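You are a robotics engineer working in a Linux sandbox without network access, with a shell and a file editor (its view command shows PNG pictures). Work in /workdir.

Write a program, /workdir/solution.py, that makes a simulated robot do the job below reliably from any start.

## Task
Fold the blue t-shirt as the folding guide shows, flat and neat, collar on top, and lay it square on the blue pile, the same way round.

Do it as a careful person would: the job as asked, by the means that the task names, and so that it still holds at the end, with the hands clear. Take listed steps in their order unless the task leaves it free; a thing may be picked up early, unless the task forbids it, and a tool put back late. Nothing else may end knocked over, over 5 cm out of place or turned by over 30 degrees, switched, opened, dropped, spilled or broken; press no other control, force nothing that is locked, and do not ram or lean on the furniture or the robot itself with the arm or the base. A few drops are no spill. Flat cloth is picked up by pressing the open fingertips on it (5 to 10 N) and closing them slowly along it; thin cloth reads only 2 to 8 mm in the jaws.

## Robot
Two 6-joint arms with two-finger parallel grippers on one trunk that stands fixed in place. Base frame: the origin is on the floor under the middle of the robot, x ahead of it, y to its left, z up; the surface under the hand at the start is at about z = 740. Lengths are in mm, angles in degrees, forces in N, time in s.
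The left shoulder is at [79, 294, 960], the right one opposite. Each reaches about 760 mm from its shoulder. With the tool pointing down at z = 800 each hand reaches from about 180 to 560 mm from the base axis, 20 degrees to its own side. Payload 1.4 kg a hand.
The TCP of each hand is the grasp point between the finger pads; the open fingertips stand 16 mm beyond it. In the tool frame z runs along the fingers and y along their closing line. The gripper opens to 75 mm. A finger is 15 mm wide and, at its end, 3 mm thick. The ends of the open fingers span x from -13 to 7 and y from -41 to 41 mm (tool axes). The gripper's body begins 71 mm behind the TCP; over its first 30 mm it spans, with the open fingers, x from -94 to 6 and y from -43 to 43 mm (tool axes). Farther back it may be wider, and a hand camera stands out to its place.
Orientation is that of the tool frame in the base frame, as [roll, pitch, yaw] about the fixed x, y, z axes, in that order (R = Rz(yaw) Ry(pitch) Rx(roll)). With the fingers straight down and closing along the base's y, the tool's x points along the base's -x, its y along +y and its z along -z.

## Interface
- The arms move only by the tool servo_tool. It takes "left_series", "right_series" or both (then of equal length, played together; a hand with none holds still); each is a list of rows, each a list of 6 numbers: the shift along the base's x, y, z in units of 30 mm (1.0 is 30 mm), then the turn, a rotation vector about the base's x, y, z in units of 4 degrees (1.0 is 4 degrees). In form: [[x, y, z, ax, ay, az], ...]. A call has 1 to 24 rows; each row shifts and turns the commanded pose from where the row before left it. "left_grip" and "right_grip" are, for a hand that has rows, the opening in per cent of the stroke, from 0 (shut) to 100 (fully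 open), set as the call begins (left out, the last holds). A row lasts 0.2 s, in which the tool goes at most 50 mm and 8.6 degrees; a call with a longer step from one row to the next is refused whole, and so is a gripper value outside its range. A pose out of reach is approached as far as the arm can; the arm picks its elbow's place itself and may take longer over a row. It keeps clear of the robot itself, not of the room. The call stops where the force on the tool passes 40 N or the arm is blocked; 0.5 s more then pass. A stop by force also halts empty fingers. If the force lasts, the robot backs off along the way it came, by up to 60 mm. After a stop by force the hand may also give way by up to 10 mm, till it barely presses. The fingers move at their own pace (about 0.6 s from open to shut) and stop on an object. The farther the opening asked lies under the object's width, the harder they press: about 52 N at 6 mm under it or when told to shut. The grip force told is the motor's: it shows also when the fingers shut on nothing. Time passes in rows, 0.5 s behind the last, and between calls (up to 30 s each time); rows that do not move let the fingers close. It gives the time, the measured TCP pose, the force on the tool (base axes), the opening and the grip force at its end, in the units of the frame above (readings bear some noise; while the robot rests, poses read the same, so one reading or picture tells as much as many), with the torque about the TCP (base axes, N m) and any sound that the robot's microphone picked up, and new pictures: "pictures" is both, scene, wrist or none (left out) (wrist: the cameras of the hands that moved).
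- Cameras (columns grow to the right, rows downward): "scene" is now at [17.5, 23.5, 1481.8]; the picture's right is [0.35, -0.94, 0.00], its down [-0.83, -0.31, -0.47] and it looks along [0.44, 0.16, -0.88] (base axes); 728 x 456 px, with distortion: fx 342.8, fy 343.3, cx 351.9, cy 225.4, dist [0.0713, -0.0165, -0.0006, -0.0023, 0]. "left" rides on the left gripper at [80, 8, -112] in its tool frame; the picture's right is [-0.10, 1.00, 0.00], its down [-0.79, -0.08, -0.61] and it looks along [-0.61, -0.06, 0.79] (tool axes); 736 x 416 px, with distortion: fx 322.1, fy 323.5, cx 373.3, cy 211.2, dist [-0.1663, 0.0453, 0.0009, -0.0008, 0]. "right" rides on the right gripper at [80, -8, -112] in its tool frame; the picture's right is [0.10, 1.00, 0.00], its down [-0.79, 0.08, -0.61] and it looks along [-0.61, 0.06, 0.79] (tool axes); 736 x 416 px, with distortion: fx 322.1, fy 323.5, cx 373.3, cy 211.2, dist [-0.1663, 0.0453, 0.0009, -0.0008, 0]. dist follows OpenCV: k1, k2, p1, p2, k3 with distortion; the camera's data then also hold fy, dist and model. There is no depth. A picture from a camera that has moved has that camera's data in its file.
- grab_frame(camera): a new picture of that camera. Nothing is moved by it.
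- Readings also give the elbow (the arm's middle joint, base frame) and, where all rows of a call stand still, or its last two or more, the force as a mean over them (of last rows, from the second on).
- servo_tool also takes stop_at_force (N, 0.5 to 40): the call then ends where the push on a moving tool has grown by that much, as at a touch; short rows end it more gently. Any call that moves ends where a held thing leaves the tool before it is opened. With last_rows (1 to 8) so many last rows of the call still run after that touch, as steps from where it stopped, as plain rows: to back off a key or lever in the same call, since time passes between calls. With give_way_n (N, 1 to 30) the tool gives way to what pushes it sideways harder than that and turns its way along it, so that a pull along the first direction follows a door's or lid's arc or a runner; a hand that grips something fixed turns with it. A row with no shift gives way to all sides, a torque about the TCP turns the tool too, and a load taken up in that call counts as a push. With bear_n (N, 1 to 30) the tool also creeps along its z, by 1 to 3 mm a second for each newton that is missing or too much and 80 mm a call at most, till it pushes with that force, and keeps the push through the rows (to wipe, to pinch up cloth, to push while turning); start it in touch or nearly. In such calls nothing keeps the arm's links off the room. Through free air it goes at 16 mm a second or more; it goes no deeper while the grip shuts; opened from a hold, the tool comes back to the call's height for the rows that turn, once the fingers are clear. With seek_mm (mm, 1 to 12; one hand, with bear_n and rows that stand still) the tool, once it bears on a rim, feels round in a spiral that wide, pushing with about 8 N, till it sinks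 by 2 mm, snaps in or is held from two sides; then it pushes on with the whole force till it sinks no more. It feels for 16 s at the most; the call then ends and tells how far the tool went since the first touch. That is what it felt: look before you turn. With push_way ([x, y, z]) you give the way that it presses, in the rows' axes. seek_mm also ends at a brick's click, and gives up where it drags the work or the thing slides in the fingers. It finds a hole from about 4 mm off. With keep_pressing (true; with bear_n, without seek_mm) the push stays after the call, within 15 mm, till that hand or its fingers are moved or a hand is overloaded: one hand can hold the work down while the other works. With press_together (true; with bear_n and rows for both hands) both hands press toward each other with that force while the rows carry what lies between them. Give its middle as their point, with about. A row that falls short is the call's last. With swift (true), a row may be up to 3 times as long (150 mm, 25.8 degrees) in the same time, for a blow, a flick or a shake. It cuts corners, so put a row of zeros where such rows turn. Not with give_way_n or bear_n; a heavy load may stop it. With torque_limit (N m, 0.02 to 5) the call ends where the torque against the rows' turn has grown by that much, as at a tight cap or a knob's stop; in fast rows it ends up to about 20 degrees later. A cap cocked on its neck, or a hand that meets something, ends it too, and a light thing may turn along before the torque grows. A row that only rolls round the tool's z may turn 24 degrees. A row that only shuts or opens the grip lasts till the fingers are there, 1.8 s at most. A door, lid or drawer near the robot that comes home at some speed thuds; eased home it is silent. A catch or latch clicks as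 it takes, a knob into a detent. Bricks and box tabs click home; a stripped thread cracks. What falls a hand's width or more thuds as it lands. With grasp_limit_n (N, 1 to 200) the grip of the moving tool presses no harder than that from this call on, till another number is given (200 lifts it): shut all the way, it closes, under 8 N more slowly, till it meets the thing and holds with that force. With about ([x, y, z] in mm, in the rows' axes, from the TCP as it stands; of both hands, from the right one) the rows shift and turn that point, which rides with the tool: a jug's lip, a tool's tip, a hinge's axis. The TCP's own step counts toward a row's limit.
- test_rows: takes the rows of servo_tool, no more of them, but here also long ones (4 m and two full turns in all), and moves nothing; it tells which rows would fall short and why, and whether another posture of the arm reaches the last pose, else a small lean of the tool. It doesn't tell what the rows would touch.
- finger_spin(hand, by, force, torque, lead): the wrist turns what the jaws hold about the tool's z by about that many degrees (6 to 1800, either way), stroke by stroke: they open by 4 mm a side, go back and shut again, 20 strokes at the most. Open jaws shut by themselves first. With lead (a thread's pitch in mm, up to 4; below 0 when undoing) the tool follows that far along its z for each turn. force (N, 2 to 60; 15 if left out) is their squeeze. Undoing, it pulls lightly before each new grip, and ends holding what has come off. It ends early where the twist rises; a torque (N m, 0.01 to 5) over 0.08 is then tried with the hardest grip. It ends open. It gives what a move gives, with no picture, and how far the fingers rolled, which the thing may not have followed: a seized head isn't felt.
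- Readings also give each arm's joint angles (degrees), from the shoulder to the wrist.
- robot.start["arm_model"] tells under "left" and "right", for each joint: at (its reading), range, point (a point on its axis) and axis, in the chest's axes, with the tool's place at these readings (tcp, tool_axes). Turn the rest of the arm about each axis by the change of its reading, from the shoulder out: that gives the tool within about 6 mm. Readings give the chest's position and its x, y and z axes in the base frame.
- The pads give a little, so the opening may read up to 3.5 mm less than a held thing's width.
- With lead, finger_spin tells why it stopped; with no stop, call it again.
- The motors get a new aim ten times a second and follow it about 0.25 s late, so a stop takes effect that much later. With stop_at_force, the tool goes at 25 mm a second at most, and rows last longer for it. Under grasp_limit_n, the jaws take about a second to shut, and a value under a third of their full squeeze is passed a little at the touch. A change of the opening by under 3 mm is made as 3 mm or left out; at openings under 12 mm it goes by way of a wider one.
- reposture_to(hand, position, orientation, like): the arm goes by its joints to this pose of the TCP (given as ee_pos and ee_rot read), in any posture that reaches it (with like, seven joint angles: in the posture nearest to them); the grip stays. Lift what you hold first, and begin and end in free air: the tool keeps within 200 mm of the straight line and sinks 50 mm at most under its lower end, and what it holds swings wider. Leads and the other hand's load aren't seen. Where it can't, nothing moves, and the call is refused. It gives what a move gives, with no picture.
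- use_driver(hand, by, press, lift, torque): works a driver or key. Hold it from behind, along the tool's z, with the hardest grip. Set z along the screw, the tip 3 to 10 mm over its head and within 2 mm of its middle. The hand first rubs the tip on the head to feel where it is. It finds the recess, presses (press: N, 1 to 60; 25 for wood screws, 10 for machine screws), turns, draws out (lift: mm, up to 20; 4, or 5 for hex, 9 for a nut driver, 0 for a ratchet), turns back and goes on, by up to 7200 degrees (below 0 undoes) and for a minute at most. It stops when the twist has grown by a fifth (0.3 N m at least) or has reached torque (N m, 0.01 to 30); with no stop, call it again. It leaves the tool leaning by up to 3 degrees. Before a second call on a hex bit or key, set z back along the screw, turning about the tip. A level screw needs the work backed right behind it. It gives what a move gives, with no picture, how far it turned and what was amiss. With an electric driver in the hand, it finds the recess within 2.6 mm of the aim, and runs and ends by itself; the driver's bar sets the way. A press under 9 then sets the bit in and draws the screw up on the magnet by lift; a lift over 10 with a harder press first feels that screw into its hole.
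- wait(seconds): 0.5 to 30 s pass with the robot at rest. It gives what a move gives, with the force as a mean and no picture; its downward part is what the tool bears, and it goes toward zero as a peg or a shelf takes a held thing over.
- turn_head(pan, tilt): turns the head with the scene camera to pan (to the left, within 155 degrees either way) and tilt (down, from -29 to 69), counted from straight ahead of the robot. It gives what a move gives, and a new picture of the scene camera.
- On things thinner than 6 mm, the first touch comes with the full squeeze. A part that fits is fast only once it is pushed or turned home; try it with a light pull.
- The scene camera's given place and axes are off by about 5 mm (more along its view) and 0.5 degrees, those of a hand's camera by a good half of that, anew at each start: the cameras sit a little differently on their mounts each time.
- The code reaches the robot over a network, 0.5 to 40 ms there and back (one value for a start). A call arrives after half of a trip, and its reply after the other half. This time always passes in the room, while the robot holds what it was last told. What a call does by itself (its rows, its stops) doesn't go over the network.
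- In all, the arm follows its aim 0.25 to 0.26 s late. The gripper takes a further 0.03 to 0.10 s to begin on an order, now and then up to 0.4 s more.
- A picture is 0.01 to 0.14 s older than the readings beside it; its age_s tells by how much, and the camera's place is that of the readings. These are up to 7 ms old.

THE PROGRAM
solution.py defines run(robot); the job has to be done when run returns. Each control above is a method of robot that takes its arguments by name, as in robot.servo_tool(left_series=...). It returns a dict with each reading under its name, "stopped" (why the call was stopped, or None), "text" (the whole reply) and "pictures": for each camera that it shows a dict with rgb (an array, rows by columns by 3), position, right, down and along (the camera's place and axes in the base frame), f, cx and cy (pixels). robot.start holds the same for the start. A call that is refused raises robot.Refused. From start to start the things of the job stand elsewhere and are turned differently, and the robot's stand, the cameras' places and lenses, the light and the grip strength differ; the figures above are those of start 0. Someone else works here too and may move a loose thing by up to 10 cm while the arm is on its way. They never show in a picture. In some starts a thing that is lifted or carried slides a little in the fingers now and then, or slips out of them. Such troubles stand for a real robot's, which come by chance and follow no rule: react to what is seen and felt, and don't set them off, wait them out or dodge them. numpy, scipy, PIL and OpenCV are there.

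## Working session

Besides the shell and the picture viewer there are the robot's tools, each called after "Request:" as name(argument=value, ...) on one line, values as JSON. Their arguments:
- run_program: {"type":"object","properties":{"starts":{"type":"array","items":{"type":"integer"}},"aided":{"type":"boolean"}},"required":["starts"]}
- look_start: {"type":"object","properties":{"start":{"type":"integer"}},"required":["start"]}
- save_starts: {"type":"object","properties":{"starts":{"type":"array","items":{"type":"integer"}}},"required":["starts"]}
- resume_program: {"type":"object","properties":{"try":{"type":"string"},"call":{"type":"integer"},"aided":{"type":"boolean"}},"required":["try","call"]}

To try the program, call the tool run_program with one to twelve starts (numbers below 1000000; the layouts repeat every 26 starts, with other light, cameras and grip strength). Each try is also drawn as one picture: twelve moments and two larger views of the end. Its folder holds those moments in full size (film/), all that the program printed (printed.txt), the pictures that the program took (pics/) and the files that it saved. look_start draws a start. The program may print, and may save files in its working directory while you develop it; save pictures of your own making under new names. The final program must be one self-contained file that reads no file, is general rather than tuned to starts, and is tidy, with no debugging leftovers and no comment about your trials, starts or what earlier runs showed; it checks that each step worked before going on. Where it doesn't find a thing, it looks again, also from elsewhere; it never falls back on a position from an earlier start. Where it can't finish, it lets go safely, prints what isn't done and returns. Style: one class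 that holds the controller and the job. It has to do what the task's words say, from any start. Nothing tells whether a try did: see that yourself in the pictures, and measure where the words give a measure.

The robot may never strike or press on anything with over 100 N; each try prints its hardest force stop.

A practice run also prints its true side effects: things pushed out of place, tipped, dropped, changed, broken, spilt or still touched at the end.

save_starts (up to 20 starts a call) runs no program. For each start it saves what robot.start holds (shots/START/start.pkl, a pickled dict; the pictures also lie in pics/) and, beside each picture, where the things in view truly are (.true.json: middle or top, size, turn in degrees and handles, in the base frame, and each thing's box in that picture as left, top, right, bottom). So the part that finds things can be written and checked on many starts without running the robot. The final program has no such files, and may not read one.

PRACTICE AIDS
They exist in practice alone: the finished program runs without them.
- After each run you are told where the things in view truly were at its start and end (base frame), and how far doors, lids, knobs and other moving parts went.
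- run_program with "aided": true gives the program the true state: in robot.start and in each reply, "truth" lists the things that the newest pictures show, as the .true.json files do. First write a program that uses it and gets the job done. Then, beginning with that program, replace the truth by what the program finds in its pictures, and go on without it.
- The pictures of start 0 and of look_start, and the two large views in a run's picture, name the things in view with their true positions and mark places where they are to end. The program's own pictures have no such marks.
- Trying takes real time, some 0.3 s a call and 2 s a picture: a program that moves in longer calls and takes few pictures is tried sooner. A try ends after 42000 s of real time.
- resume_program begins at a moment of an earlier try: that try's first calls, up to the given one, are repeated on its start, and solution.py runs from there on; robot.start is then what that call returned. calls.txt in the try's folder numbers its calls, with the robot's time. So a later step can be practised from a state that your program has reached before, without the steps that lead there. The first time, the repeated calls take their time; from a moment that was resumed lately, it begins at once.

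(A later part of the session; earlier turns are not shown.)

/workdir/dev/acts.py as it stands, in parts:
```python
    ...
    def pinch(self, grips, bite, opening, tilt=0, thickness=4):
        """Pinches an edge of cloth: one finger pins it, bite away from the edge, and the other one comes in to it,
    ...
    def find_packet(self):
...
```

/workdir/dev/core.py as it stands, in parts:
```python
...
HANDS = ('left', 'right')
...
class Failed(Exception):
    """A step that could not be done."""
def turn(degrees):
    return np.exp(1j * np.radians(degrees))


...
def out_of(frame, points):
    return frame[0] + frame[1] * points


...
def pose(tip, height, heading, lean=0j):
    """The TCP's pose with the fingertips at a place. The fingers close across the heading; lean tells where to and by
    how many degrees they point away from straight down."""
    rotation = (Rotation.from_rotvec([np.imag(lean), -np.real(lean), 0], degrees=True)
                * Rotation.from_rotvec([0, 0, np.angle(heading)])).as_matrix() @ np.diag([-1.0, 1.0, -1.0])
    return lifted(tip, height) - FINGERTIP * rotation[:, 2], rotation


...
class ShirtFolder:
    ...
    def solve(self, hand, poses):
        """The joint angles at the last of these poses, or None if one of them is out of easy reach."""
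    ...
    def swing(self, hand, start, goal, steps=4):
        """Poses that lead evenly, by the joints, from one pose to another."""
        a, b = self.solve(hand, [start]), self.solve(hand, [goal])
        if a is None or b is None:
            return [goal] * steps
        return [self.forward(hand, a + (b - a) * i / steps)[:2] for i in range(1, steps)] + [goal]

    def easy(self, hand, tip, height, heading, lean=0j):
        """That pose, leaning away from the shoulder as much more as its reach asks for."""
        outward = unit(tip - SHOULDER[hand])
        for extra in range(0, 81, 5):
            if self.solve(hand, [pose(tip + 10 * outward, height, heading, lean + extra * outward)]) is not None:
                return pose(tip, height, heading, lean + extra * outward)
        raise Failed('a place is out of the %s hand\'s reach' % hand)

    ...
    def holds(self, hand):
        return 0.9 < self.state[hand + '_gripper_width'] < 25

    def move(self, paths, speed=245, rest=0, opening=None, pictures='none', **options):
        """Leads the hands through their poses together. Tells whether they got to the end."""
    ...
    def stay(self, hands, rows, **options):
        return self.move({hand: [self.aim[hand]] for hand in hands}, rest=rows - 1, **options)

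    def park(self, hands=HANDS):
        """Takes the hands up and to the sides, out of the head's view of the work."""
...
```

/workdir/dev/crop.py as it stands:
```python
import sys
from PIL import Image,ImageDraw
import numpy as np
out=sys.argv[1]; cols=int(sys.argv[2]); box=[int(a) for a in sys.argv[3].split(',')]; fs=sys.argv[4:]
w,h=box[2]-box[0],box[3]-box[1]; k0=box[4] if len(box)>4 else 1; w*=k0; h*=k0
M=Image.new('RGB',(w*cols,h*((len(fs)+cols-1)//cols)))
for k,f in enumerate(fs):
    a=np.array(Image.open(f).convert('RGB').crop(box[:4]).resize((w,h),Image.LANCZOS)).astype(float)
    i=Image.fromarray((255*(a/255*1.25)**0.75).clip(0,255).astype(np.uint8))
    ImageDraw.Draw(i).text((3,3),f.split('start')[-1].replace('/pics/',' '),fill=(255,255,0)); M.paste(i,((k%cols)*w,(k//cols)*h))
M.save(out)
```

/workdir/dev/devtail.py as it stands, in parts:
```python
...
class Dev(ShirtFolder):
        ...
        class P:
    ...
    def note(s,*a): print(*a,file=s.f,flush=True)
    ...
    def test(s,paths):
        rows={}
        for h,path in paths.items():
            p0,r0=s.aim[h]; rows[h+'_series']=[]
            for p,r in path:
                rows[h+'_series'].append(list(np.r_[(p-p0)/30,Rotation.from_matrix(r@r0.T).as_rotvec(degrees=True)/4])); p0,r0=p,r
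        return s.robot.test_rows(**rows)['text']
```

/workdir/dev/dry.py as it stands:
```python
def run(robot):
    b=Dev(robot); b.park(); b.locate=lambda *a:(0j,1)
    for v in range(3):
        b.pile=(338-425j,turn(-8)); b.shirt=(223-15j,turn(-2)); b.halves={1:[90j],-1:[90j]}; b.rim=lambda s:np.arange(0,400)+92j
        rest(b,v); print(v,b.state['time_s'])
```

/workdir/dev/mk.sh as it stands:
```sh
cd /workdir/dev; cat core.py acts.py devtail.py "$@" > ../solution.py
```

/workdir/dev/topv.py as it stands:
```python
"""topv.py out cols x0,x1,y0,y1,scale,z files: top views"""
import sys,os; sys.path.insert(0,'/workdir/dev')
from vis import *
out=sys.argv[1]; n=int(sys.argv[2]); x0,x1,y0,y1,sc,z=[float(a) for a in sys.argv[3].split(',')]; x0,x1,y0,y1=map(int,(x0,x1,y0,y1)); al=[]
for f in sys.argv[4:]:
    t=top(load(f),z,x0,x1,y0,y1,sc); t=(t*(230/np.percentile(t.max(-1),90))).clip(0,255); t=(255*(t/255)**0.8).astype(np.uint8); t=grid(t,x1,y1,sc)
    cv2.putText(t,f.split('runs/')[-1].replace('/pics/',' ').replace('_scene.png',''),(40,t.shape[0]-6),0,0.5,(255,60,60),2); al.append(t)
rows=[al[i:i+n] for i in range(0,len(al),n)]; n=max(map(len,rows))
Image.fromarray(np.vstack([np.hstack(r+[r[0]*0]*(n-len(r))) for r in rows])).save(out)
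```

```bash
cd /workdir; cut -c1-400 runs/031_start336/log.txt; ls runs/031_start336/pics; grep GUIDE runs/029_start336/log.txt | sed 's/ look.*GUIDE/ /'; python3 dev/crop.py /tmp/b.png 2 0,0,736,416 runs/031_start336/pics/00[2-9]*.png runs/031_start336/film/*1[01]*
```

```text
1 look {'centre': [406.0, -17.0, 752.0], 'corners': [[327.0, 82.0, 751.0], [305.0, -99.0, 759.0], [503.0, -117.0, 747.0], [516.0, 65.0, 777.0]], 'top_z': 782.0, 'own_corners': [[500.0, -63.0, 748.0], [518.0, 20.0, 747.0], [418.0, -83.0, 749.0], [444.0, 24.0, 752.0]], 'neck': [519.0, -22.0, 742.0]} PILE [([338.0, -425.0], -98.0)] GUIDE []
packet (410-13j) -3.0 (211+187j)
pitch {'right': 20, 'left': 0} {'right': (-72+95.63079808717794j), 'left': (66+87.9046480725236j)}
2 pinch r t 118.0 [345.2  76.5 879.5] off [ 5.4 -1.7 87.6] F [-2.4, -4.5, -0.8] w 46.2  real 7 
2 pinch l t 118.0 [478.8  92.3 880.2] off [-3.8 29.3 87.3] F [1.0, 0.2, 1.6] w 45.6  real 7 
   ! left hand out of reach, approached as far as the arm can: row 19 (row 19: the arm would meet the other arm; short by 15.0 mm and 1.0 degrees)
   ! right hand out of reach, approached as far as the arm can: row 19 (row 19: the arm would meet the other arm; short by 12.0 mm and 1.0 degrees)
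084_scene.json
084_scene.png
085_left.json
085_left.png
085_right.json
085_right.png
3  []
11  []
20  []
29  []
38  []
47  []
54  []
60  []
65  []
76  []
86  []
97  []Traceback (most recent call last):
  File "/workdir/dev/crop.py", line 8, in <module>
    a=np.array(Image.open(f).convert('RGB').crop(box[:4]).resize((w,h),Image.LANCZOS)).astype(float)
               ~~~~~~~~~~^^^
    fp = builtins.open(filename, "rb")
FileNotFoundError: [Errno 2] No such file or directory: 'runs/031_start336/pics/00[2-9]*.png'
```

View /tmp/b.png

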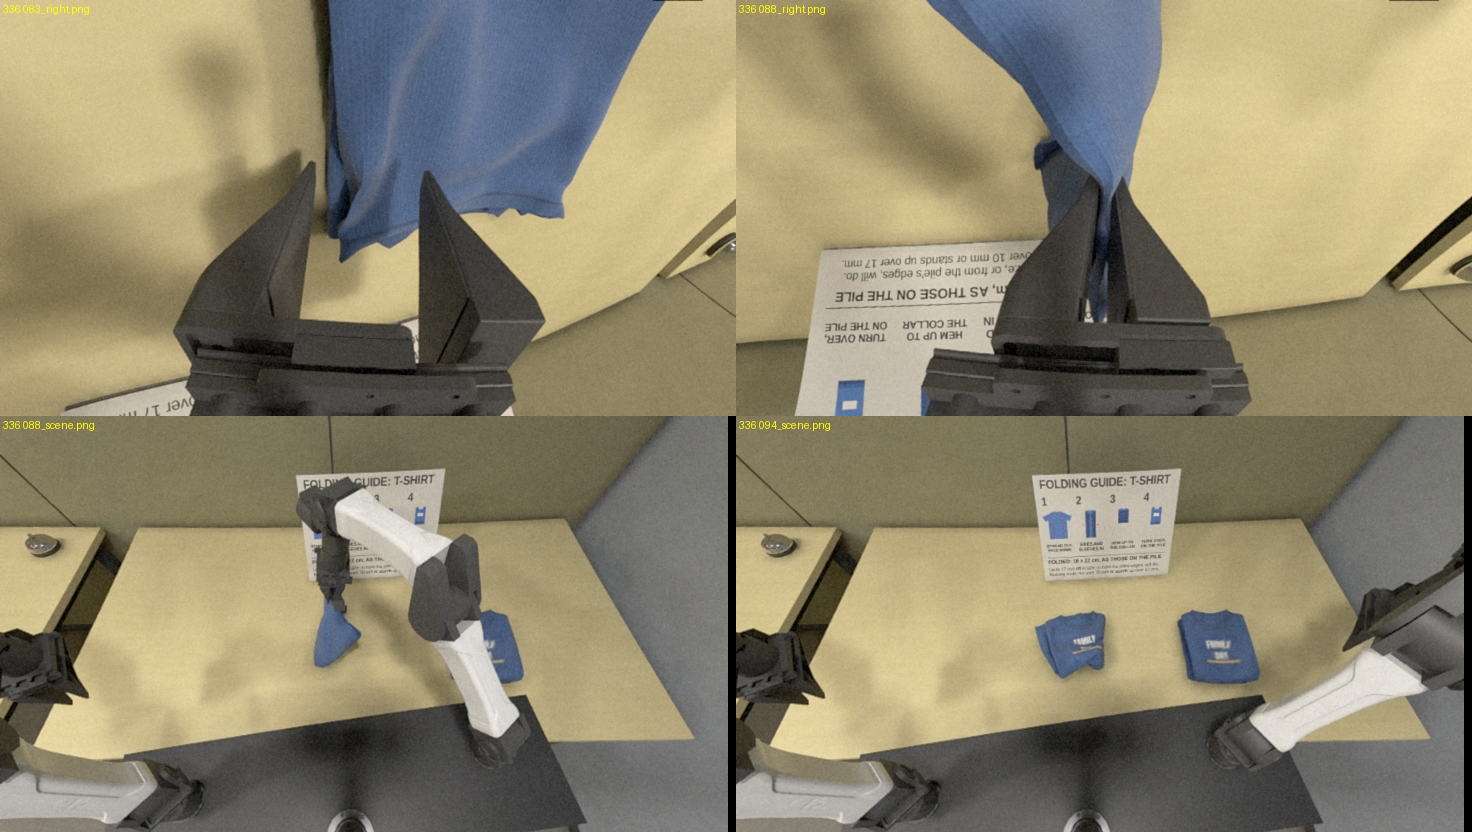

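```bash
cd /workdir; ls runs/031_start336/film; python3 dev/crop.py /tmp/b.png 2 0,0,736,456 runs/031_start336/pics/085*.png $(ls runs/031_start336/film/* | tail -2)
```

```text
00_0s.png
01_13s.png
02_24s.png
03_30s.png
04_42s.png
05_53s.png
06_67s.png
07_80s.png
08_93s.png
09_98s.png
10_109s.png
11_118s.png
```

View /tmp/b.png

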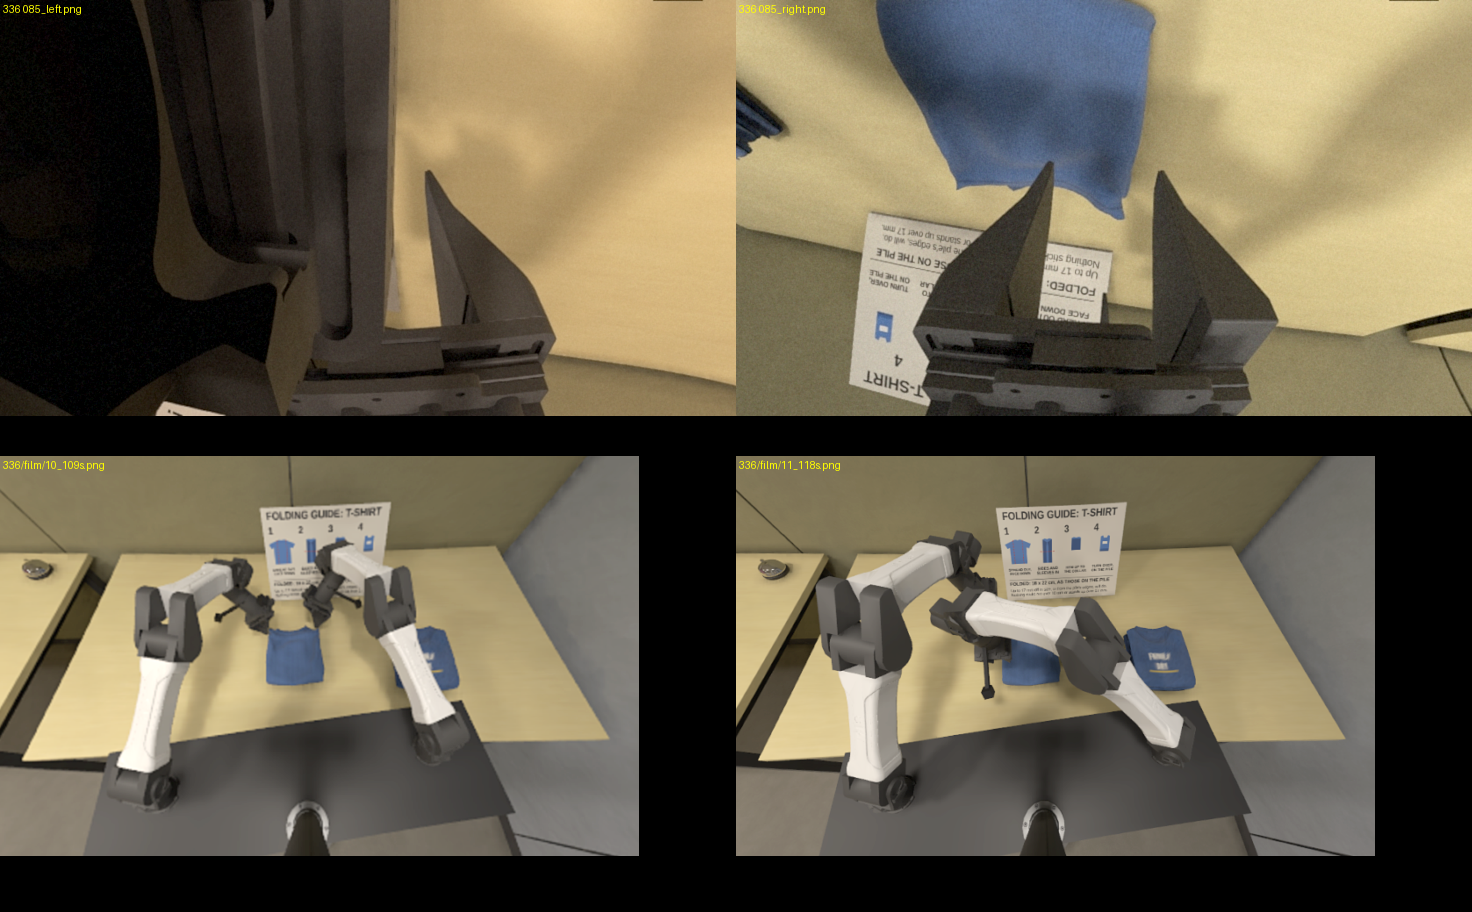

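```bash
cd /workdir; cat > dev/e13.py <<'EOF'
def turn_over(b,side,ends=(-72,66),bite=32,opening=46,tilt=15,top=0,shift=120,speed=150,flop=15):
    """side: the edge that is taken"""
    near,far=HANDS[side>0],HANDS[side<0]; F=b.packet; U=F[1]; n=1j*side*U
    edge={h:complex(u,side*np.max(side*b.cloth.imag[abs(b.cloth.real-u)<4])) for h,u in zip((near,far),ends)}
    places={}; P={}
    for h,t in ((near,12),(far,18)):
        for pitch in range(20 if h==near else 0,36,3):
            if b.solve(h,[pose(out_of(F,edge[h])+b.offset+8*U-n*d,z,U,pitch*U-t*n) for d,z in ((5,30),(bite+4,0))]) is not None: break
        P[h]=pitch; b.note('pitch',P,edge)
        p=b.pinch({h:(out_of(F,edge[h]),n,U,pitch)},bite,opening,t,18)
        if p is None or not b.holds(h): raise Failed('scoop')
        places.update(p)
        if h==near: b.move({h:[pose(p[h],10,U,20*U+28*n)]})
    w=b.size.imag-bite; L={near:28,far:-18}
    def go(way,hands=HANDS,**k):
        return b.move({h:[b.easy(h,places[h]+n*out+U*(2 if h==far else -2),height,U,P[h]*U+L[h]*n) for out,height in way] for h in hands},**k)
    go([(0,30),(0.3*shift,0.6*w),(shift+25,w-15+top),(shift+20,w+top)],speed=150,pictures=b.pics2)
    go([(shift-w*np.sin(a),(w-6)*np.cos(a)+26*np.sin(a)**4) for a in np.radians([10,25,40,55,70,80,90])],speed=speed,pictures=b.pics2)
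    for h in (near,far):
        if h==far: L[h]=flop; go([(shift-w,26)],[h])
        b.stay([h],1,opening=28)
        go([(shift-w-25,26),(shift-w-25,90)],[h],speed=100,pictures='wrist')
        b.park([h])
def rest(b,v):
    b.find_packet()
    turn_over(b,1 if b.packet[0].imag<0 else -1,**[{},dict(top=-25),dict(ends=(-60,66),bite=45,opening=58)][v])
    b.find_packet()
def run(robot):
    b=Dev(robot); b.shirt=(0j,1+0j); b.offset=2-2j
    try: rest(b,(b.k-32)%3)
    except Failed as e: print('FAILED',e)
EOF
sh dev/mk.sh e13.py dry.py; python3 dev/fake.py 24 /workdir/runs/029_start336/pics/082_scene.png; grep pitch /tmp/f_start24/log.txt|tail -1; sh dev/mk.sh e13.py
```

```text
0 38.7
1 74.7
2 110.50000000000003
time 110.50000000000003
pitch {'right': 20, 'left': 0} {'right': (-60+96.01050863833565j), 'left': (66+88.34727257224303j)}
```

Request:
resume_program(try="029_start336", call=64, aided=true)

```text
start 336: the program ran to its end; ended at 156 s after 20 calls; force stops 0; side effects: none; picture: runs/032_start336/film.png
truly, at the start (base frame, mm): blue t-shirt middle [454.0, -22.0, 742.0], its own corners (two of the hem, then the upper outer ends) [[218.0, -183.0, 742.0], [227.0, 150.0, 742.0], [573.0, 227.0, 742.0], [563.0, -277.0, 743.0]], the middle of its top edge [657.0, -27.0, 742.0], 100% lying open; folded blue t-shirt middle [338.0, -425.0, 792.0], turned -98.0 degrees; folded blue t-shirt middle [340.0, -433.0, 771.0], turned -97.0 degrees; folded blue t-shirt middle [346.0, -430.0, 750.0], turned -100.0 degrees; folding guide middle [756.0, -175.0, 873.0], turned -95.0 degrees
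truly, at the end (base frame, mm): blue t-shirt middle [413.0, 33.0, 756.0], its own corners (two of the hem, then the upper outer ends) [[511.0, 94.0, 758.0], [515.0, -19.0, 754.0], [433.0, 96.0, 774.0], [465.0, 39.0, 745.0]], the middle of its top edge [518.0, 41.0, 747.0], 27% lying open; folded blue t-shirt middle [338.0, -425.0, 792.0], turned -98.0 degrees; folded blue t-shirt middle [340.0, -433.0, 771.0], turned -97.0 degrees; folded blue t-shirt middle [346.0, -430.0, 750.0], turned -100.0 degrees
```

```bash
cd /workdir; cut -c1-260 runs/032_start336/log.txt; ls runs/032_start336/pics/*.png | xargs -n1 basename | tr '\n' ' '; cat > dev/sheet.py <<'EOF'
"""sheet.py out cols files: scene pictures cropped and zoomed, wrist pictures reduced"""
import sys,os
from PIL import Image,ImageDraw
import numpy as np
out=sys.argv[1]; cols=int(sys.argv[2]); fs=sys.argv[3:]; w,h=490,277
box=[int(a) for a in os.environ.get('BOX','190,130,540,328').split(',')]
M=Image.new('RGB',(w*cols,h*((len(fs)+cols-1)//cols)))
for k,f in enumerate(fs):
    i=Image.open(f).convert('RGB')
    i=i.crop(box) if 'scene' in f else i.rotate(180)
    a=np.array(i.resize((w,h),Image.LANCZOS)).astype(float)
    i=Image.fromarray((255*(a/255*1.25)**0.75).clip(0,255).astype(np.uint8))
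    ImageDraw.Draw(i).text((3,3),f.split('start')[-1].replace('/pics/',' '),fill=(255,0,0)); M.paste(i,((k%cols)*w,(k//cols)*h))
M.save(out)
EOF
python3 dev/sheet.py /tmp/b.png 3 runs/032_start336/pics/*.png
```

```text
1 look {'centre': [406.0, -17.0, 752.0], 'corners': [[327.0, 82.0, 751.0], [305.0, -99.0, 759.0], [503.0, -117.0, 747.0], [516.0, 65.0, 777.0]], 'top_z': 782.0, 'own_corners': [[500.0, -63.0, 748.0], [518.0, 20.0, 747.0], [418.0, -83.0, 749.0], [444.0, 24.0, 7
packet (410-13j) -3.2 (211+187j)
pitch {'right': 20} {'right': (-72+95.43616658191058j), 'left': (66+88.11412964974882j)}
2 pinch r t 118.4 [337.   79.7 796.3] off [-3.   1.5  4.4] F [-2.6, -3.6, 0.0] w 46.2  real 8 
locate {'right': (np.complex128(8+0j), np.float64(0.9493280827569343))}
3 pinch r t 119.3 [345.3  78.9 774.6] off [-2.3 -0.6  4.1] F [-3.4, -5.5, 1.0] w 46.2  real 17 
4 pinch.stay r t 121.0 [345.1  78.8 767.1] off [-2.5 -0.7 -3.4] F [-0.4, 0.8, 10.8] w 46.2  real 39 
5 pinch r t 122.5 [345.8  58.6 766.9] off [-0.5  1.6 -0.8] F [1.1, 4.6, 11.8] w 5.7  real 65 
6 turn_over r t 124.0 [346.7  54.1 768. ] off [2.3 7.  4.8] F [-0.5, -1.3, 6.9] w 4.8  real 92 
pitch {'right': 20, 'left': 0} {'right': (-72+95.43616658191058j), 'left': (66+88.11412964974882j)}
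7 pinch l t 127.4 [487.6  70.3 795.8] off [-1.3  4.3  5.7] F [-0.1, 0.9, 0.6] w 45.6  real 153 
locate {'left': (np.complex128(7-3j), np.float64(0.8687966660143551))}
8 pinch l t 128.3 [486.8  64.3 771.5] off [-1.8  3.4  4.1] F [-0.8, 0.3, 1.4] w 45.6  real 172 
9 pinch.stay l t 130.0 [486.3  64.1 762. ] off [-2.3  3.2 -5.4] F [-2.2, 2.4, 9.8] w 45.6  real 214 
10 pinch l t 131.3 [483.   41.6 760.3] off [-4.3  2.6 -2.9] F [-5.3, 3.3, 7.4] w 6.0  real 246 
11 go l t 133.9 [491.3 185.7 905. ] off [-3.8  4.5 -4.8] F [-0.4, 0.7, -2.1] w 5.4  real 299 
11 go r t 133.9 [348.8 187.5 903.1] off [-1.4  0.5 -4.9] F [1.4, 1.8, -1.8] w 4.8  real 299 
12 go l t 136.8 [482.8   9.8 782.5] off [-4.   3.5  1.3] F [-6.8, 2.6, 1.1] w 5.4  real 352 
12 go r t 136.8 [342.8  12.1 780.4] off [ 2.3 -0.4  1.2] F [-0.5, 0.0, 3.8] w 4.8  real 352 
13 turn_over.stay r t 137.8 [341.1  12.7 778.6] off [ 0.6  0.2 -0.6] F [-0.1, -0.5, 1.4] w 27.9  real 371 
14 go r t 139.5 [338.3 -13.2 839.6] off [-0.8 -0.8 -3.6] F [-0.1, 1.5, -1.4] w 27.9  real 398 
15 park r t 143.4 [ 199.8 -600.2  947.8] off [-0.2 -0.2 -2.2] F [-0.7, 1.0, -0.4] w 27.9  real 450 
16 go l t 144.8 [478.7   2.  779.6] off [-3.1  1.6 -1.7] F [0.2, -0.8, 0.2] w 5.4  real 470 
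17 turn_over.stay l t 150.3 [478.6   2.8 780. ] off [-3.2  2.4 -1.3] F [3.1, -1.9, -0.6] w 28.5  real 529 
18 go l t 152.1 [477.8 -20.6 842.5] off [-1.6  2.9 -2.5] F [-1.1, 1.6, -1.2] w 28.5  real 549 
19 park l t 155.6 [259.  474.  947.9] off [-1.   4.  -2.1] F [0.8, 0.0, -0.3] w 28.5  real 554 
20 look {'centre': [413.0, 33.0, 756.0], 'corners': [[325.0, 107.0, 751.0], [329.0, -54.0, 776.0], [510.0, -81.0, 743.0], [506.0, 135.0, 751.0]], 'top_z': 784.0, 'own_corners': [[511.0, 94.0, 758.0], [515.0, -19.0, 754.0], [433.0, 96.0, 774.0], [465.0, 39.0, 7
packet (420+33j) -3.7 (202+203j)
085_scene.png 086_right.png 092_left.png 097_left.png 097_right.png 097_scene.png 098_left.png 098_right.png 098_scene.png 100_right.png 105_left.png 108_scene.png 
```

View /tmp/b.png

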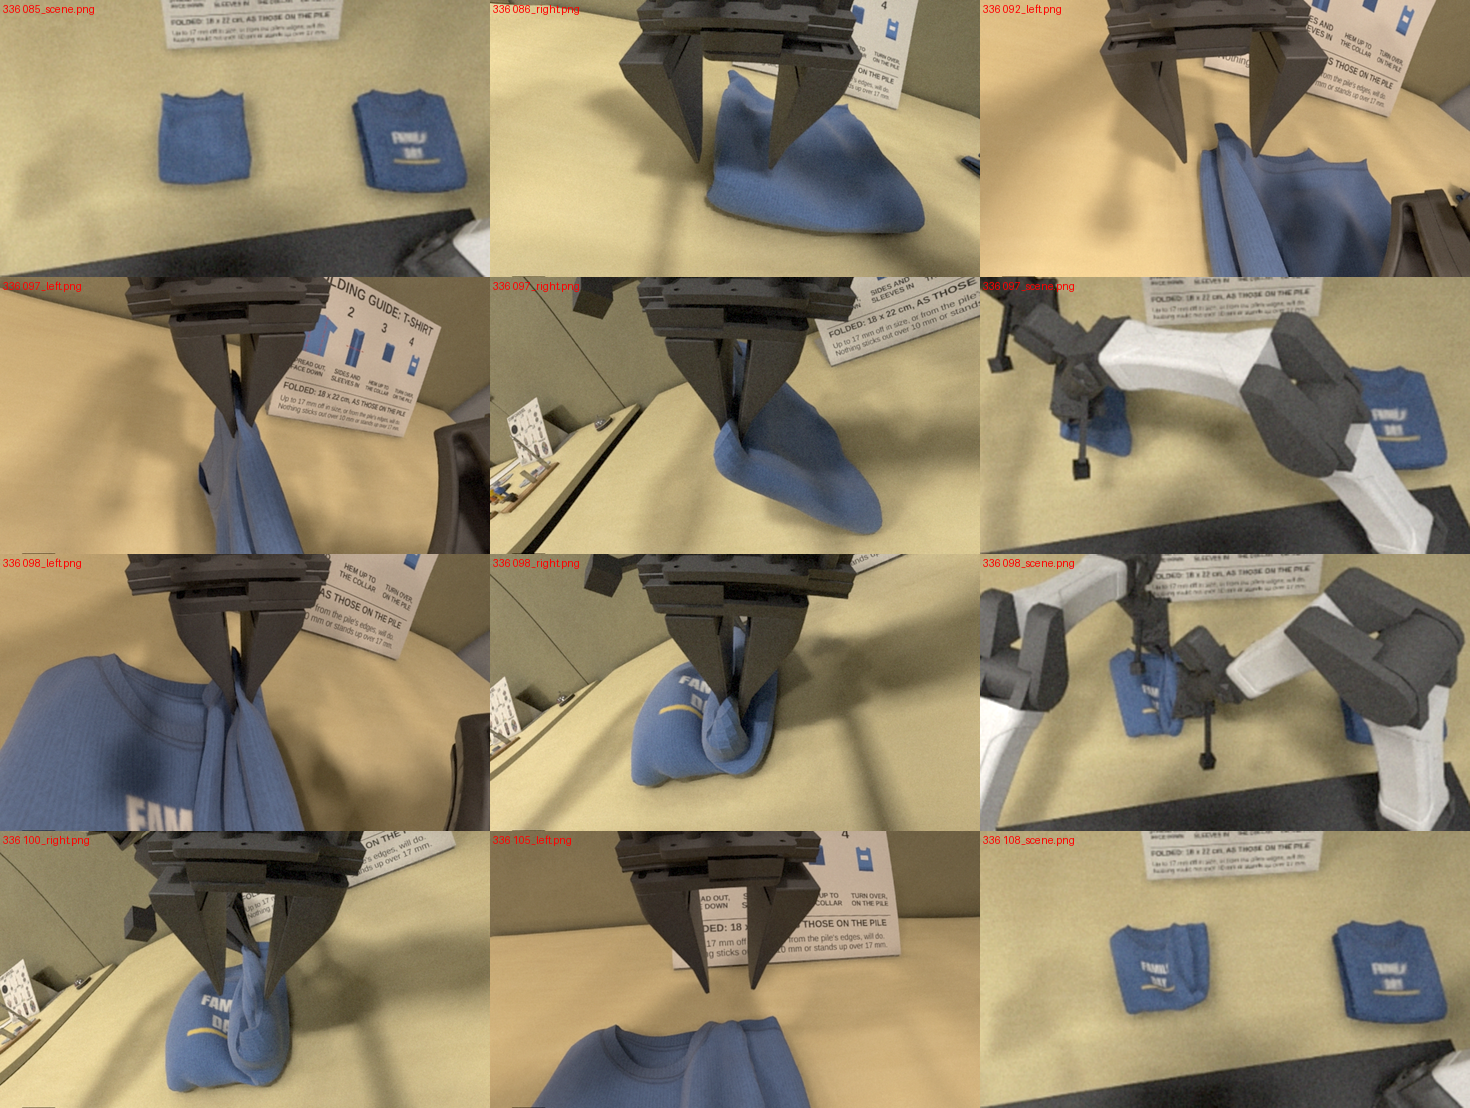

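```bash
cd /workdir; R=runs/032_start336/pics; python3 dev/crop.py /tmp/b.png 2 150,0,580,260,2 $R/092_left.png $R/097_left.png $R/098_left.png $R/105_left.png;  python3 dev/topv.py /tmp/a.png 2 270,560,-150,180,0.5,755 $R/085_scene.png $R/108_scene.png; python3 -c "
from PIL import Image
Image.open('/tmp/b.png').resize((1400,846)).save('/tmp/b.png')"
```

```text
(no output)
```

View /tmp/b.png

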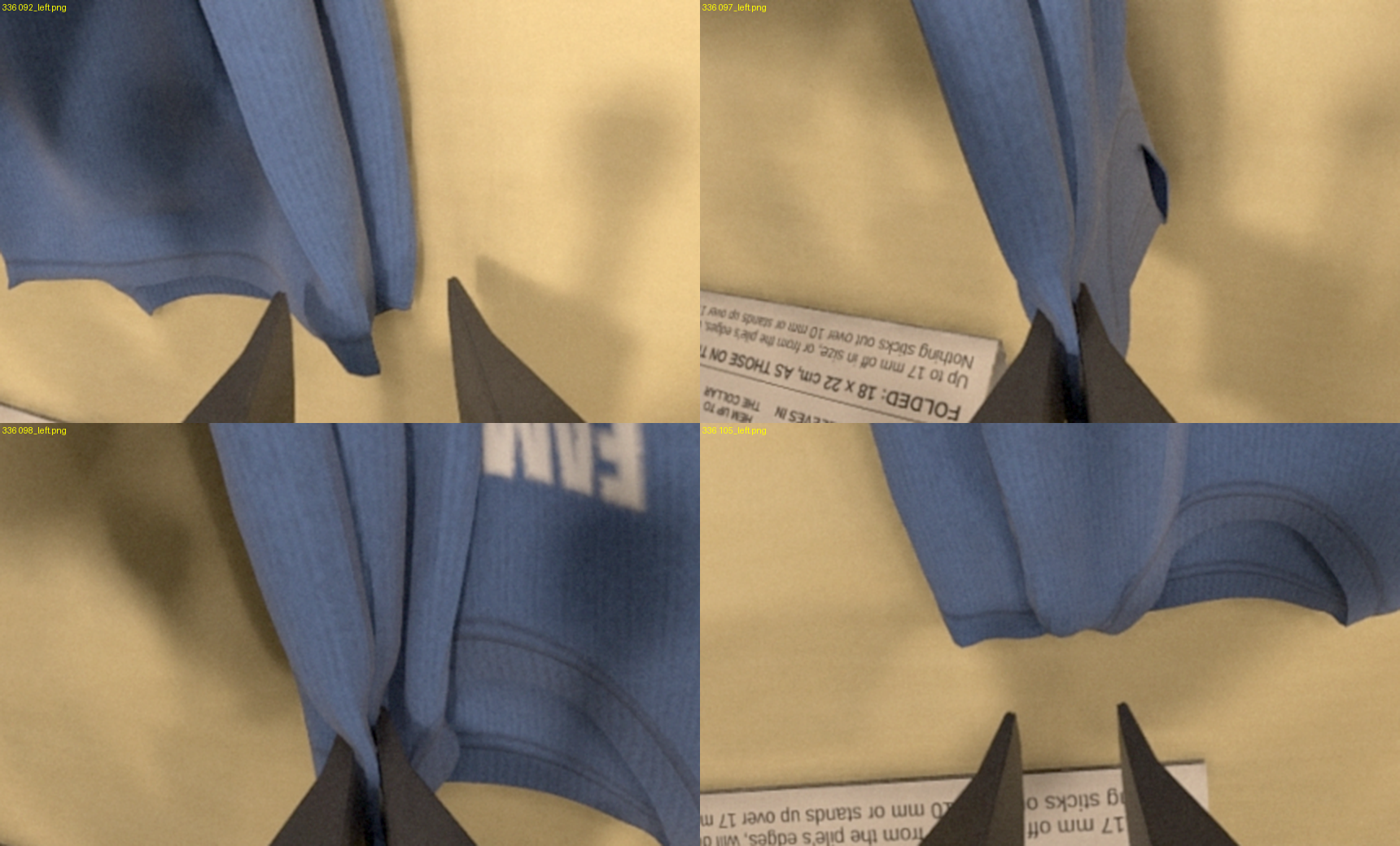

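View /tmp/a.png

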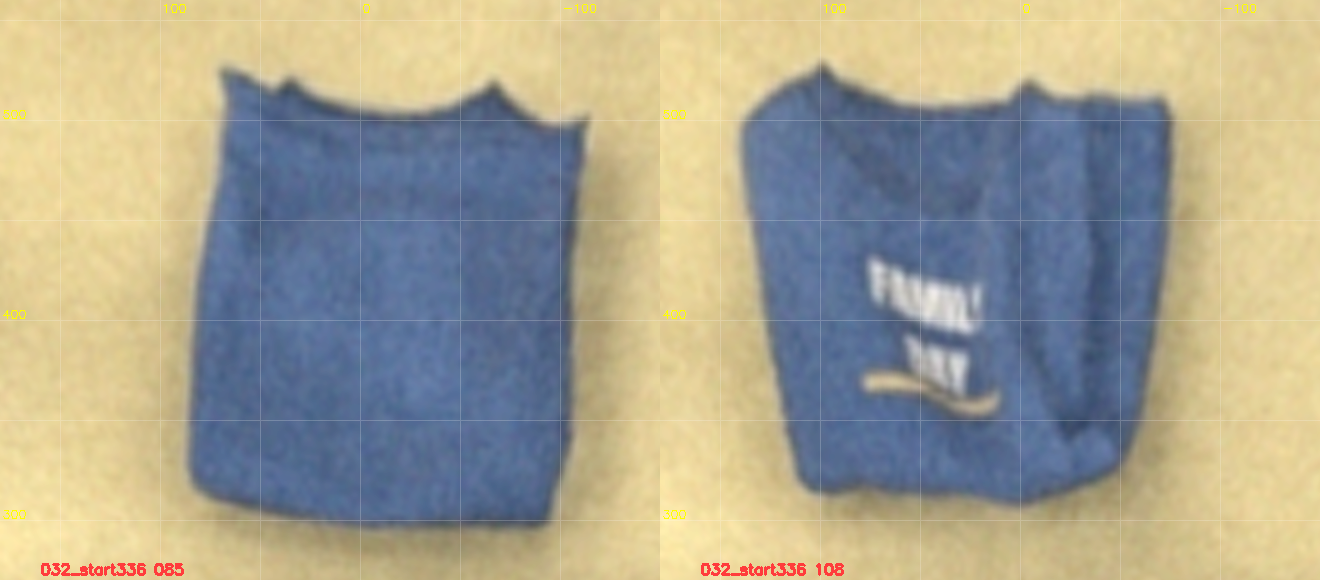

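```bash
cd /workdir; cat > dev/e14.py <<'EOF'
import re
def run(robot):
    b=Dev(robot); b.park(); b.note=lambda *a:None
    for y in (-20,70,200):
        for hd in (-90,-110,-130):
            for pitch in (10,30,45):
                out=[]
                for x in (175,190,205,220):
                    H=turn(hd); n=-1j*H; lean=pitch*H-6*n
                    g=[pose(300+1j*y,60,H,lean),pose(complex(x,y),28,H,lean),pose(complex(x,y),0,H,lean)]
                    if b.solve('left',g) is None: out.append('ik'); continue
                    t=b.test({'left':b.swing('left',b.aim['left'],g[0])+g[1:]})
                    if y==70 and hd==-90 and pitch==30 and x in(175,220): print(t)
                    m=re.findall(r'short by ([\d.]+)',t); out.append('ok' if not m else ('B' if 'body' in t else 'S' if 'itself' in t else '?')+'/'.join(a.split('.')[0] for a in m))
                print(y,hd,pitch,out)
EOF
sh dev/mk.sh e14.py
```

```text
(no output)
```

Request:
run_program(starts=[24], aided=true)

```text
start 24: the program ran to its end; ended at 4 s after 94 calls; force stops 0; side effects: none; picture: runs/033_start24/film.png
truly, at the start (base frame, mm): blue t-shirt middle [454.0, -22.0, 742.0], its own corners (two of the hem, then the upper outer ends) [[218.0, -183.0, 742.0], [227.0, 150.0, 742.0], [573.0, 227.0, 742.0], [563.0, -277.0, 743.0]], the middle of its top edge [657.0, -27.0, 742.0], 100% lying open; folded blue t-shirt middle [338.0, -425.0, 792.0], turned -98.0 degrees; folded blue t-shirt middle [340.0, -433.0, 771.0], turned -97.0 degrees; folded blue t-shirt middle [346.0, -430.0, 750.0], turned -100.0 degrees; folding guide middle [756.0, -175.0, 873.0], turned -95.0 degrees
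truly, at the end (base frame, mm): blue t-shirt middle [454.0, -22.0, 742.0], its own corners (two of the hem, then the upper outer ends) [[218.0, -183.0, 742.0], [227.0, 150.0, 742.0], [573.0, 227.0, 742.0], [563.0, -277.0, 743.0]], the middle of its top edge [657.0, -27.0, 742.0], 100% lying open; folded blue t-shirt middle [338.0, -425.0, 792.0], turned -98.0 degrees; folded blue t-shirt middle [340.0, -433.0, 771.0], turned -97.0 degrees; folded blue t-shirt middle [346.0, -430.0, 750.0], turned -100.0 degrees
-20 -90 10 ['B63', 'B48', 'B34', 'B17']
-20 -90 30 ['B63', 'B48', 'B34', 'B17']
-20 -90 45 ['B63', 'B49', 'B34', 'B19']
-20 -110 10 ['B78', 'B64', 'B51', 'B39']
-20 -110 30 ['B60', 'B47', 'B34', 'B20']
-20 -110 45 ['B54', 'B39', 'B25', 'B11']
-20 -130 10 ['B84', 'B71', 'B57', 'B45']
-20 -130 30 ['B58', 'B44', 'B31', 'B18']
-20 -130 45 ['B44', 'B30', 'B16', 'B29']
70 -90 10 ['B63', 'B48', 'B34', 'B17']
left hand would fall short: row 5, 6 (row 5: the arm would meet the robot's body; short by 63.0 mm and 0.0 degrees; no clear posture reaches the last pose from here)
left hand would fall short: row 5, 6 (row 5: the arm would meet the robot's body; short by 17.0 mm and 0.0 degrees; no clear posture reaches the last pose from here; it does with the tool turned by [1.0, 26.0, -15.0] degrees about the base axes)
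70 -90 30 ['B63', 'B48', 'B34', 'B17']
70 -90 45 ['ik', 'B49', 'B34', 'B19']
70 -110 10 ['B78', 'B64', 'B51', 'B39']
70 -110 30 ['B62', 'B47', 'B34', 'B20']
70 -110 45 ['B54', 'B39', 'B25', 'B11']
70 -130 10 ['B84', 'B71', 'B57', 'B45']
70 -130 30 ['B58', 'B44', 'B31', 'B18']
70 -130 45 ['B44', 'B30', 'B16', 'B29']
200 -90 10 ['B63', 'B48', 'B34', 'B17']
200 -90 30 ['ik', 'ik', 'ik', 'B17']
200 -90 45 ['ik', 'ik', 'ik', 'B17']
200 -110 10 ['B78', 'B64', 'B51', 'B39']
200 -110 30 ['B62', 'B47', 'B33', 'B20']
200 -110 45 ['B54', 'B38', 'B25', 'B11']
200 -130 10 ['B84', 'B71', 'B57', 'B45']
200 -130 30 ['ik', 'ik', 'ik', 'ik']
200 -130 45 ['ik', 'ik', 'ik', 'ik']
```

```bash
cd /workdir; for s in 428 457; do grep -A16 HALVES runs/029_start$s/log.txt | cut -c1-210; ls runs/029_start$s/pics/*.png | tail -7 | xargs -n1 basename | tr '\n' ' '; done
```

```text
HALVES {1: [95.74043045437098j, (420+70.10086161187401j)], -1: [86.80540456046474j, (420+99.20894395507756j)]} (7+0j)
40 fold_hem l t 72.2 [224.7  94.2 874.5] off [-4.5  0.7  0.6] F [0.4, 0.5, 1.6] w 0.0  real 467 
40 fold_hem r t 72.2 [264.5 -54.6 870.3] off [ 0.6 -1.6 -3.6] F [1.6, 0.4, 0.2] w 0.0  real 467 
41 both l t 73.3 [227.1  91.1 764. ] off [-2.1 -2.4 -1.9] F [0.1, -0.5, 1.8] w 0.0  real 471 
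41 both r t 73.3 [264.7 -53.8 765.5] off [ 0.8 -0.8 -0.4] F [0.2, 0.5, 1.9] w 0.0  real 471 
42 fold_hem.stay l t 74.6 [226.7  91.2 758.7] off [-2.5 -2.3 -7.2] F [-0.2, 0.1, 1.6] w 0.0  real 490 
42 fold_hem.stay r t 74.6 [264.2 -54.3 760.9] off [ 0.3 -1.3 -5. ] F [-0.3, -0.7, 4.5] w 0.0  real 490 
43 both l t 76.1 [268.   99.1 753. ] off [ -1.2  -3.9 -12.9] F [-2.0, 1.0, 0.5] w 0.0  real 513 
43 both r t 76.1 [301.3 -42.2 760.8] off [-2.6  1.3 -5.1] F [-2.8, -2.0, 4.0] w 0.0  real 513 
44 both l t 77.0 [268.8 106.5 793.1] off [-0.4  3.5 -0.8] F [-0.6, -0.3, -1.0] w 0.0  real 526 
44 both r t 77.0 [305.5 -44.8 788.8] off [ 1.6 -1.3 -5.1] F [0.1, 1.3, -1.7] w 0.0  real 526 
45 park l t 81.8 [259.3 469.1 949.7] off [-0.7 -0.9 -0.3] F [-2.9, -1.2, -0.2] w 0.0  real 533 
45 park r t 81.8 [ 201.5 -604.6  946.1] off [ 1.5 -4.6 -3.9] F [-1.0, 1.7, -1.0] w 0.0  real 533 
46 look {'centre': [436.0, 54.0, 748.0], 'corners': [[194.0, 90.0, 746.0], [265.0, -71.0, 746.0], [630.0, 7.0, 744.0], [629.0, 163.0, 742.0]], 'top_z': 771.0, 'own_corners': [[242.0, -10.0, 749.0], [221.0, 30.0
pushed 37.11788216431128 [194.+79.j 245.-48.j]
47 pinch l t 86.7 [198.5  89.8 868.9] off [-3.5  2.1 85. ] F [-0.4, -0.2, -1.2] w 36.0 stopped in row 22 (left hand): the arm was blocked (arm near the robot's body); the comman real 540 
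47 pinch r t 86.7 [262.7 -61.7 866. ] off [ 3.3 -8.5 82.1] F [0.3, 0.6, -1.8] w 36.0 stopped in row 22 (left hand): the arm was blocked (arm near the robot's body); the comman real 540 
047_scene.png 052_left.png 052_right.png 052_scene.png 056_scene.png 057_left.png 057_right.png HALVES {1: [80.5672845973699j, (420+88.43559615506521j)], -1: [103.51744112582578j, (420+91.55720309088338j)]} (-6+1j)
48 fold_hem l t 85.6 [232.1  49.  876. ] off [ 2.3 -5.3  2.1] F [-0.2, 0.3, 0.7] w 0.0  real 565 
48 fold_hem r t 85.6 [257.6 -93.3 871.7] off [-2.9  1.4 -2.2] F [0.5, -0.1, 0.3] w 0.0  real 565 
49 both l t 86.8 [231.4  50.  769.7] off [ 1.6 -4.3  3.8] F [0.2, 0.1, 1.6] w 0.0  real 569 
49 both r t 86.8 [258.8 -92.5 764.6] off [-1.7  2.2 -1.3] F [-0.2, 0.1, 1.8] w 0.0  real 569 
50 fold_hem.stay l t 88.1 [231.5  49.  765.8] off [ 1.7 -5.3 -0.1] F [-0.5, 2.6, 9.5] w 0.0  real 587 
50 fold_hem.stay r t 88.1 [258.3 -92.3 760.6] off [-2.2  2.4 -5.3] F [-0.2, -1.3, 5.5] w 0.0  real 587 
51 both l t 89.5 [262.6  54.6 765.4] off [-0.1 -6.5 -0.5] F [-3.1, 0.6, 3.7] w 0.0  real 608 
51 both r t 89.5 [289.2 -84.1 761.1] off [-4.2  3.8 -4.8] F [-2.5, 0.0, 3.0] w 0.0  real 608 
52 both l t 90.4 [262.9  62.3 792.1] off [ 0.2  1.2 -1.8] F [0.1, 0.2, -2.7] w 0.0  real 622 
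52 both r t 90.4 [293.9 -88.5 792. ] off [ 0.5 -0.6 -1.9] F [-0.3, 0.8, -1.3] w 0.0  real 622 
53 park l t 94.8 [259.  472.8 946.2] off [-1.   2.8 -3.8] F [-0.3, 0.5, 0.1] w 0.0  real 629 
53 park r t 94.8 [ 203.4 -600.5  947.9] off [ 3.4 -0.5 -2.1] F [-1.6, 3.3, -1.9] w 0.0  real 629 
54 look {'centre': [446.0, 29.0, 748.0], 'corners': [[214.0, 62.0, 747.0], [258.0, -109.0, 742.0], [643.0, -22.0, 744.0], [619.0, 149.0, 746.0]], 'top_z': 781.0, 'own_corners': [[247.0, -60.0, 751.0], [237.0, -
pushed 29.585101072303786 [221.+42.j 254.-90.j]
55 pinch l t 99.8 [213.2  52.2 858.4] off [-4.1  0.3 74.5] F [0.7, -1.0, -1.8] w 36.0 stopped in row 22 (left hand): the arm was blocked (arm near the robot's body); the comman real 636 
55 pinch r t 99.8 [252.3 -99.4 860.4] off [-2.3 -3.7 76.5] F [0.5, -0.3, -1.3] w 36.0 stopped in row 22 (left hand): the arm was blocked (arm near the robot's body); the comman real 636 
058_scene.png 063_left.png 063_right.png 063_scene.png 067_scene.png 068_left.png 068_right.png 
```

```bash
cd /workdir; A=runs/029_start428/pics; B=runs/029_start457/pics; BOX=170,170,520,368 python3 dev/sheet.py /tmp/b.png 4 $A/047_scene.png $A/052_left.png $A/052_right.png $A/056_scene.png $B/058_scene.png $B/063_left.png $B/063_right.png $B/067_scene.png; python3 -c "
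from PIL import Image
i=Image.open('/tmp/b.png'); i.resize((1600,452)).save('/tmp/b.png')"
```

```text
(no output)
```

View /tmp/b.png

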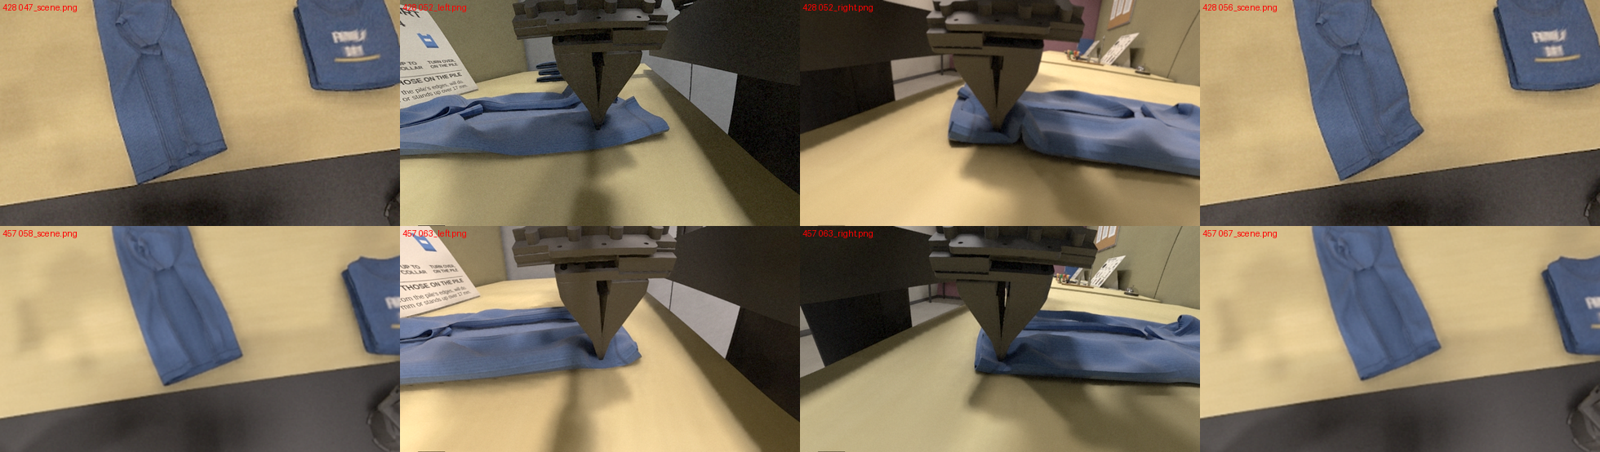

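```bash
cd /workdir; for f in e7 e8 e9; do echo "== $f"; sed -n '/^def run/,$p' dev/$f.py | cut -c1-250; done; ls runs/017_start24 runs/017_start24/* | head -20
```

```text
== e7
def run(robot):
    b=Dev(robot); b.shirt=(223-15j,turn(-1.7)); b.halves={1:[94j,420+86j],-1:[100j,420+95j]}; b.see_shirt()
    b.offset=-5+6j
    V=[dict(kind='crease',tab=8,zend=55,p1=-20),dict(kind='crease',tab=8,yaw=80,p1=-28),dict(kind='edge',bite=24,opening=34,sweep=15),dict(kind='one',bite=22,opening=34,sweep=15)][(b.k-13)%4]
    print(V); hem(b,**V)
== e8
def run(robot):
    b=Dev(robot)
    b.move({h:[pose(300+SIDE[h]*200j,120,turn(-SIDE[h]*90),30*turn(-SIDE[h]*90))] for h in HANDS})
    for mid,a in ((180-71j,0),(180+148j,0),(195+158j,0),(195+33j,0),(212-78j,0),(332+134j,0)):
        for hd in (150,135,120,105):
            for pitch in (20,30,40):
                F=(mid,turn(a)); P={}
                for h in HANDS:
                    s=SIDE[h]; H=F[1]*turn(-s*hd); tip=out_of(F,9+s*83j)
                    P[h]=[pose(tip+40,80,H,pitch*H),pose(tip,30,H,pitch*H),pose(tip,0,H,pitch*H)]
                t=b.test(P); print(mid,hd,pitch,[b.solve(h,P[h]) is not None for h in HANDS],t.replace('\n',' | ')[:330])
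== e9
def run(robot):
    b=Dev(robot); b.shirt=(223-15j,turn(-1.7)); b.halves={1:[94j,420+86j],-1:[100j,420+95j]}; b.see_shirt()
    b.offset=-5+6j; b.pics='none'
    b.fold_hem(); b.look(); b.find_packet()
runs/017_start24/calls.txt
runs/017_start24/film.png
runs/017_start24/log.txt
runs/017_start24/printed.txt
runs/017_start24/solution.py

runs/017_start24:
calls.txt
film.png
log.txt
printed.txt
solution.py
```

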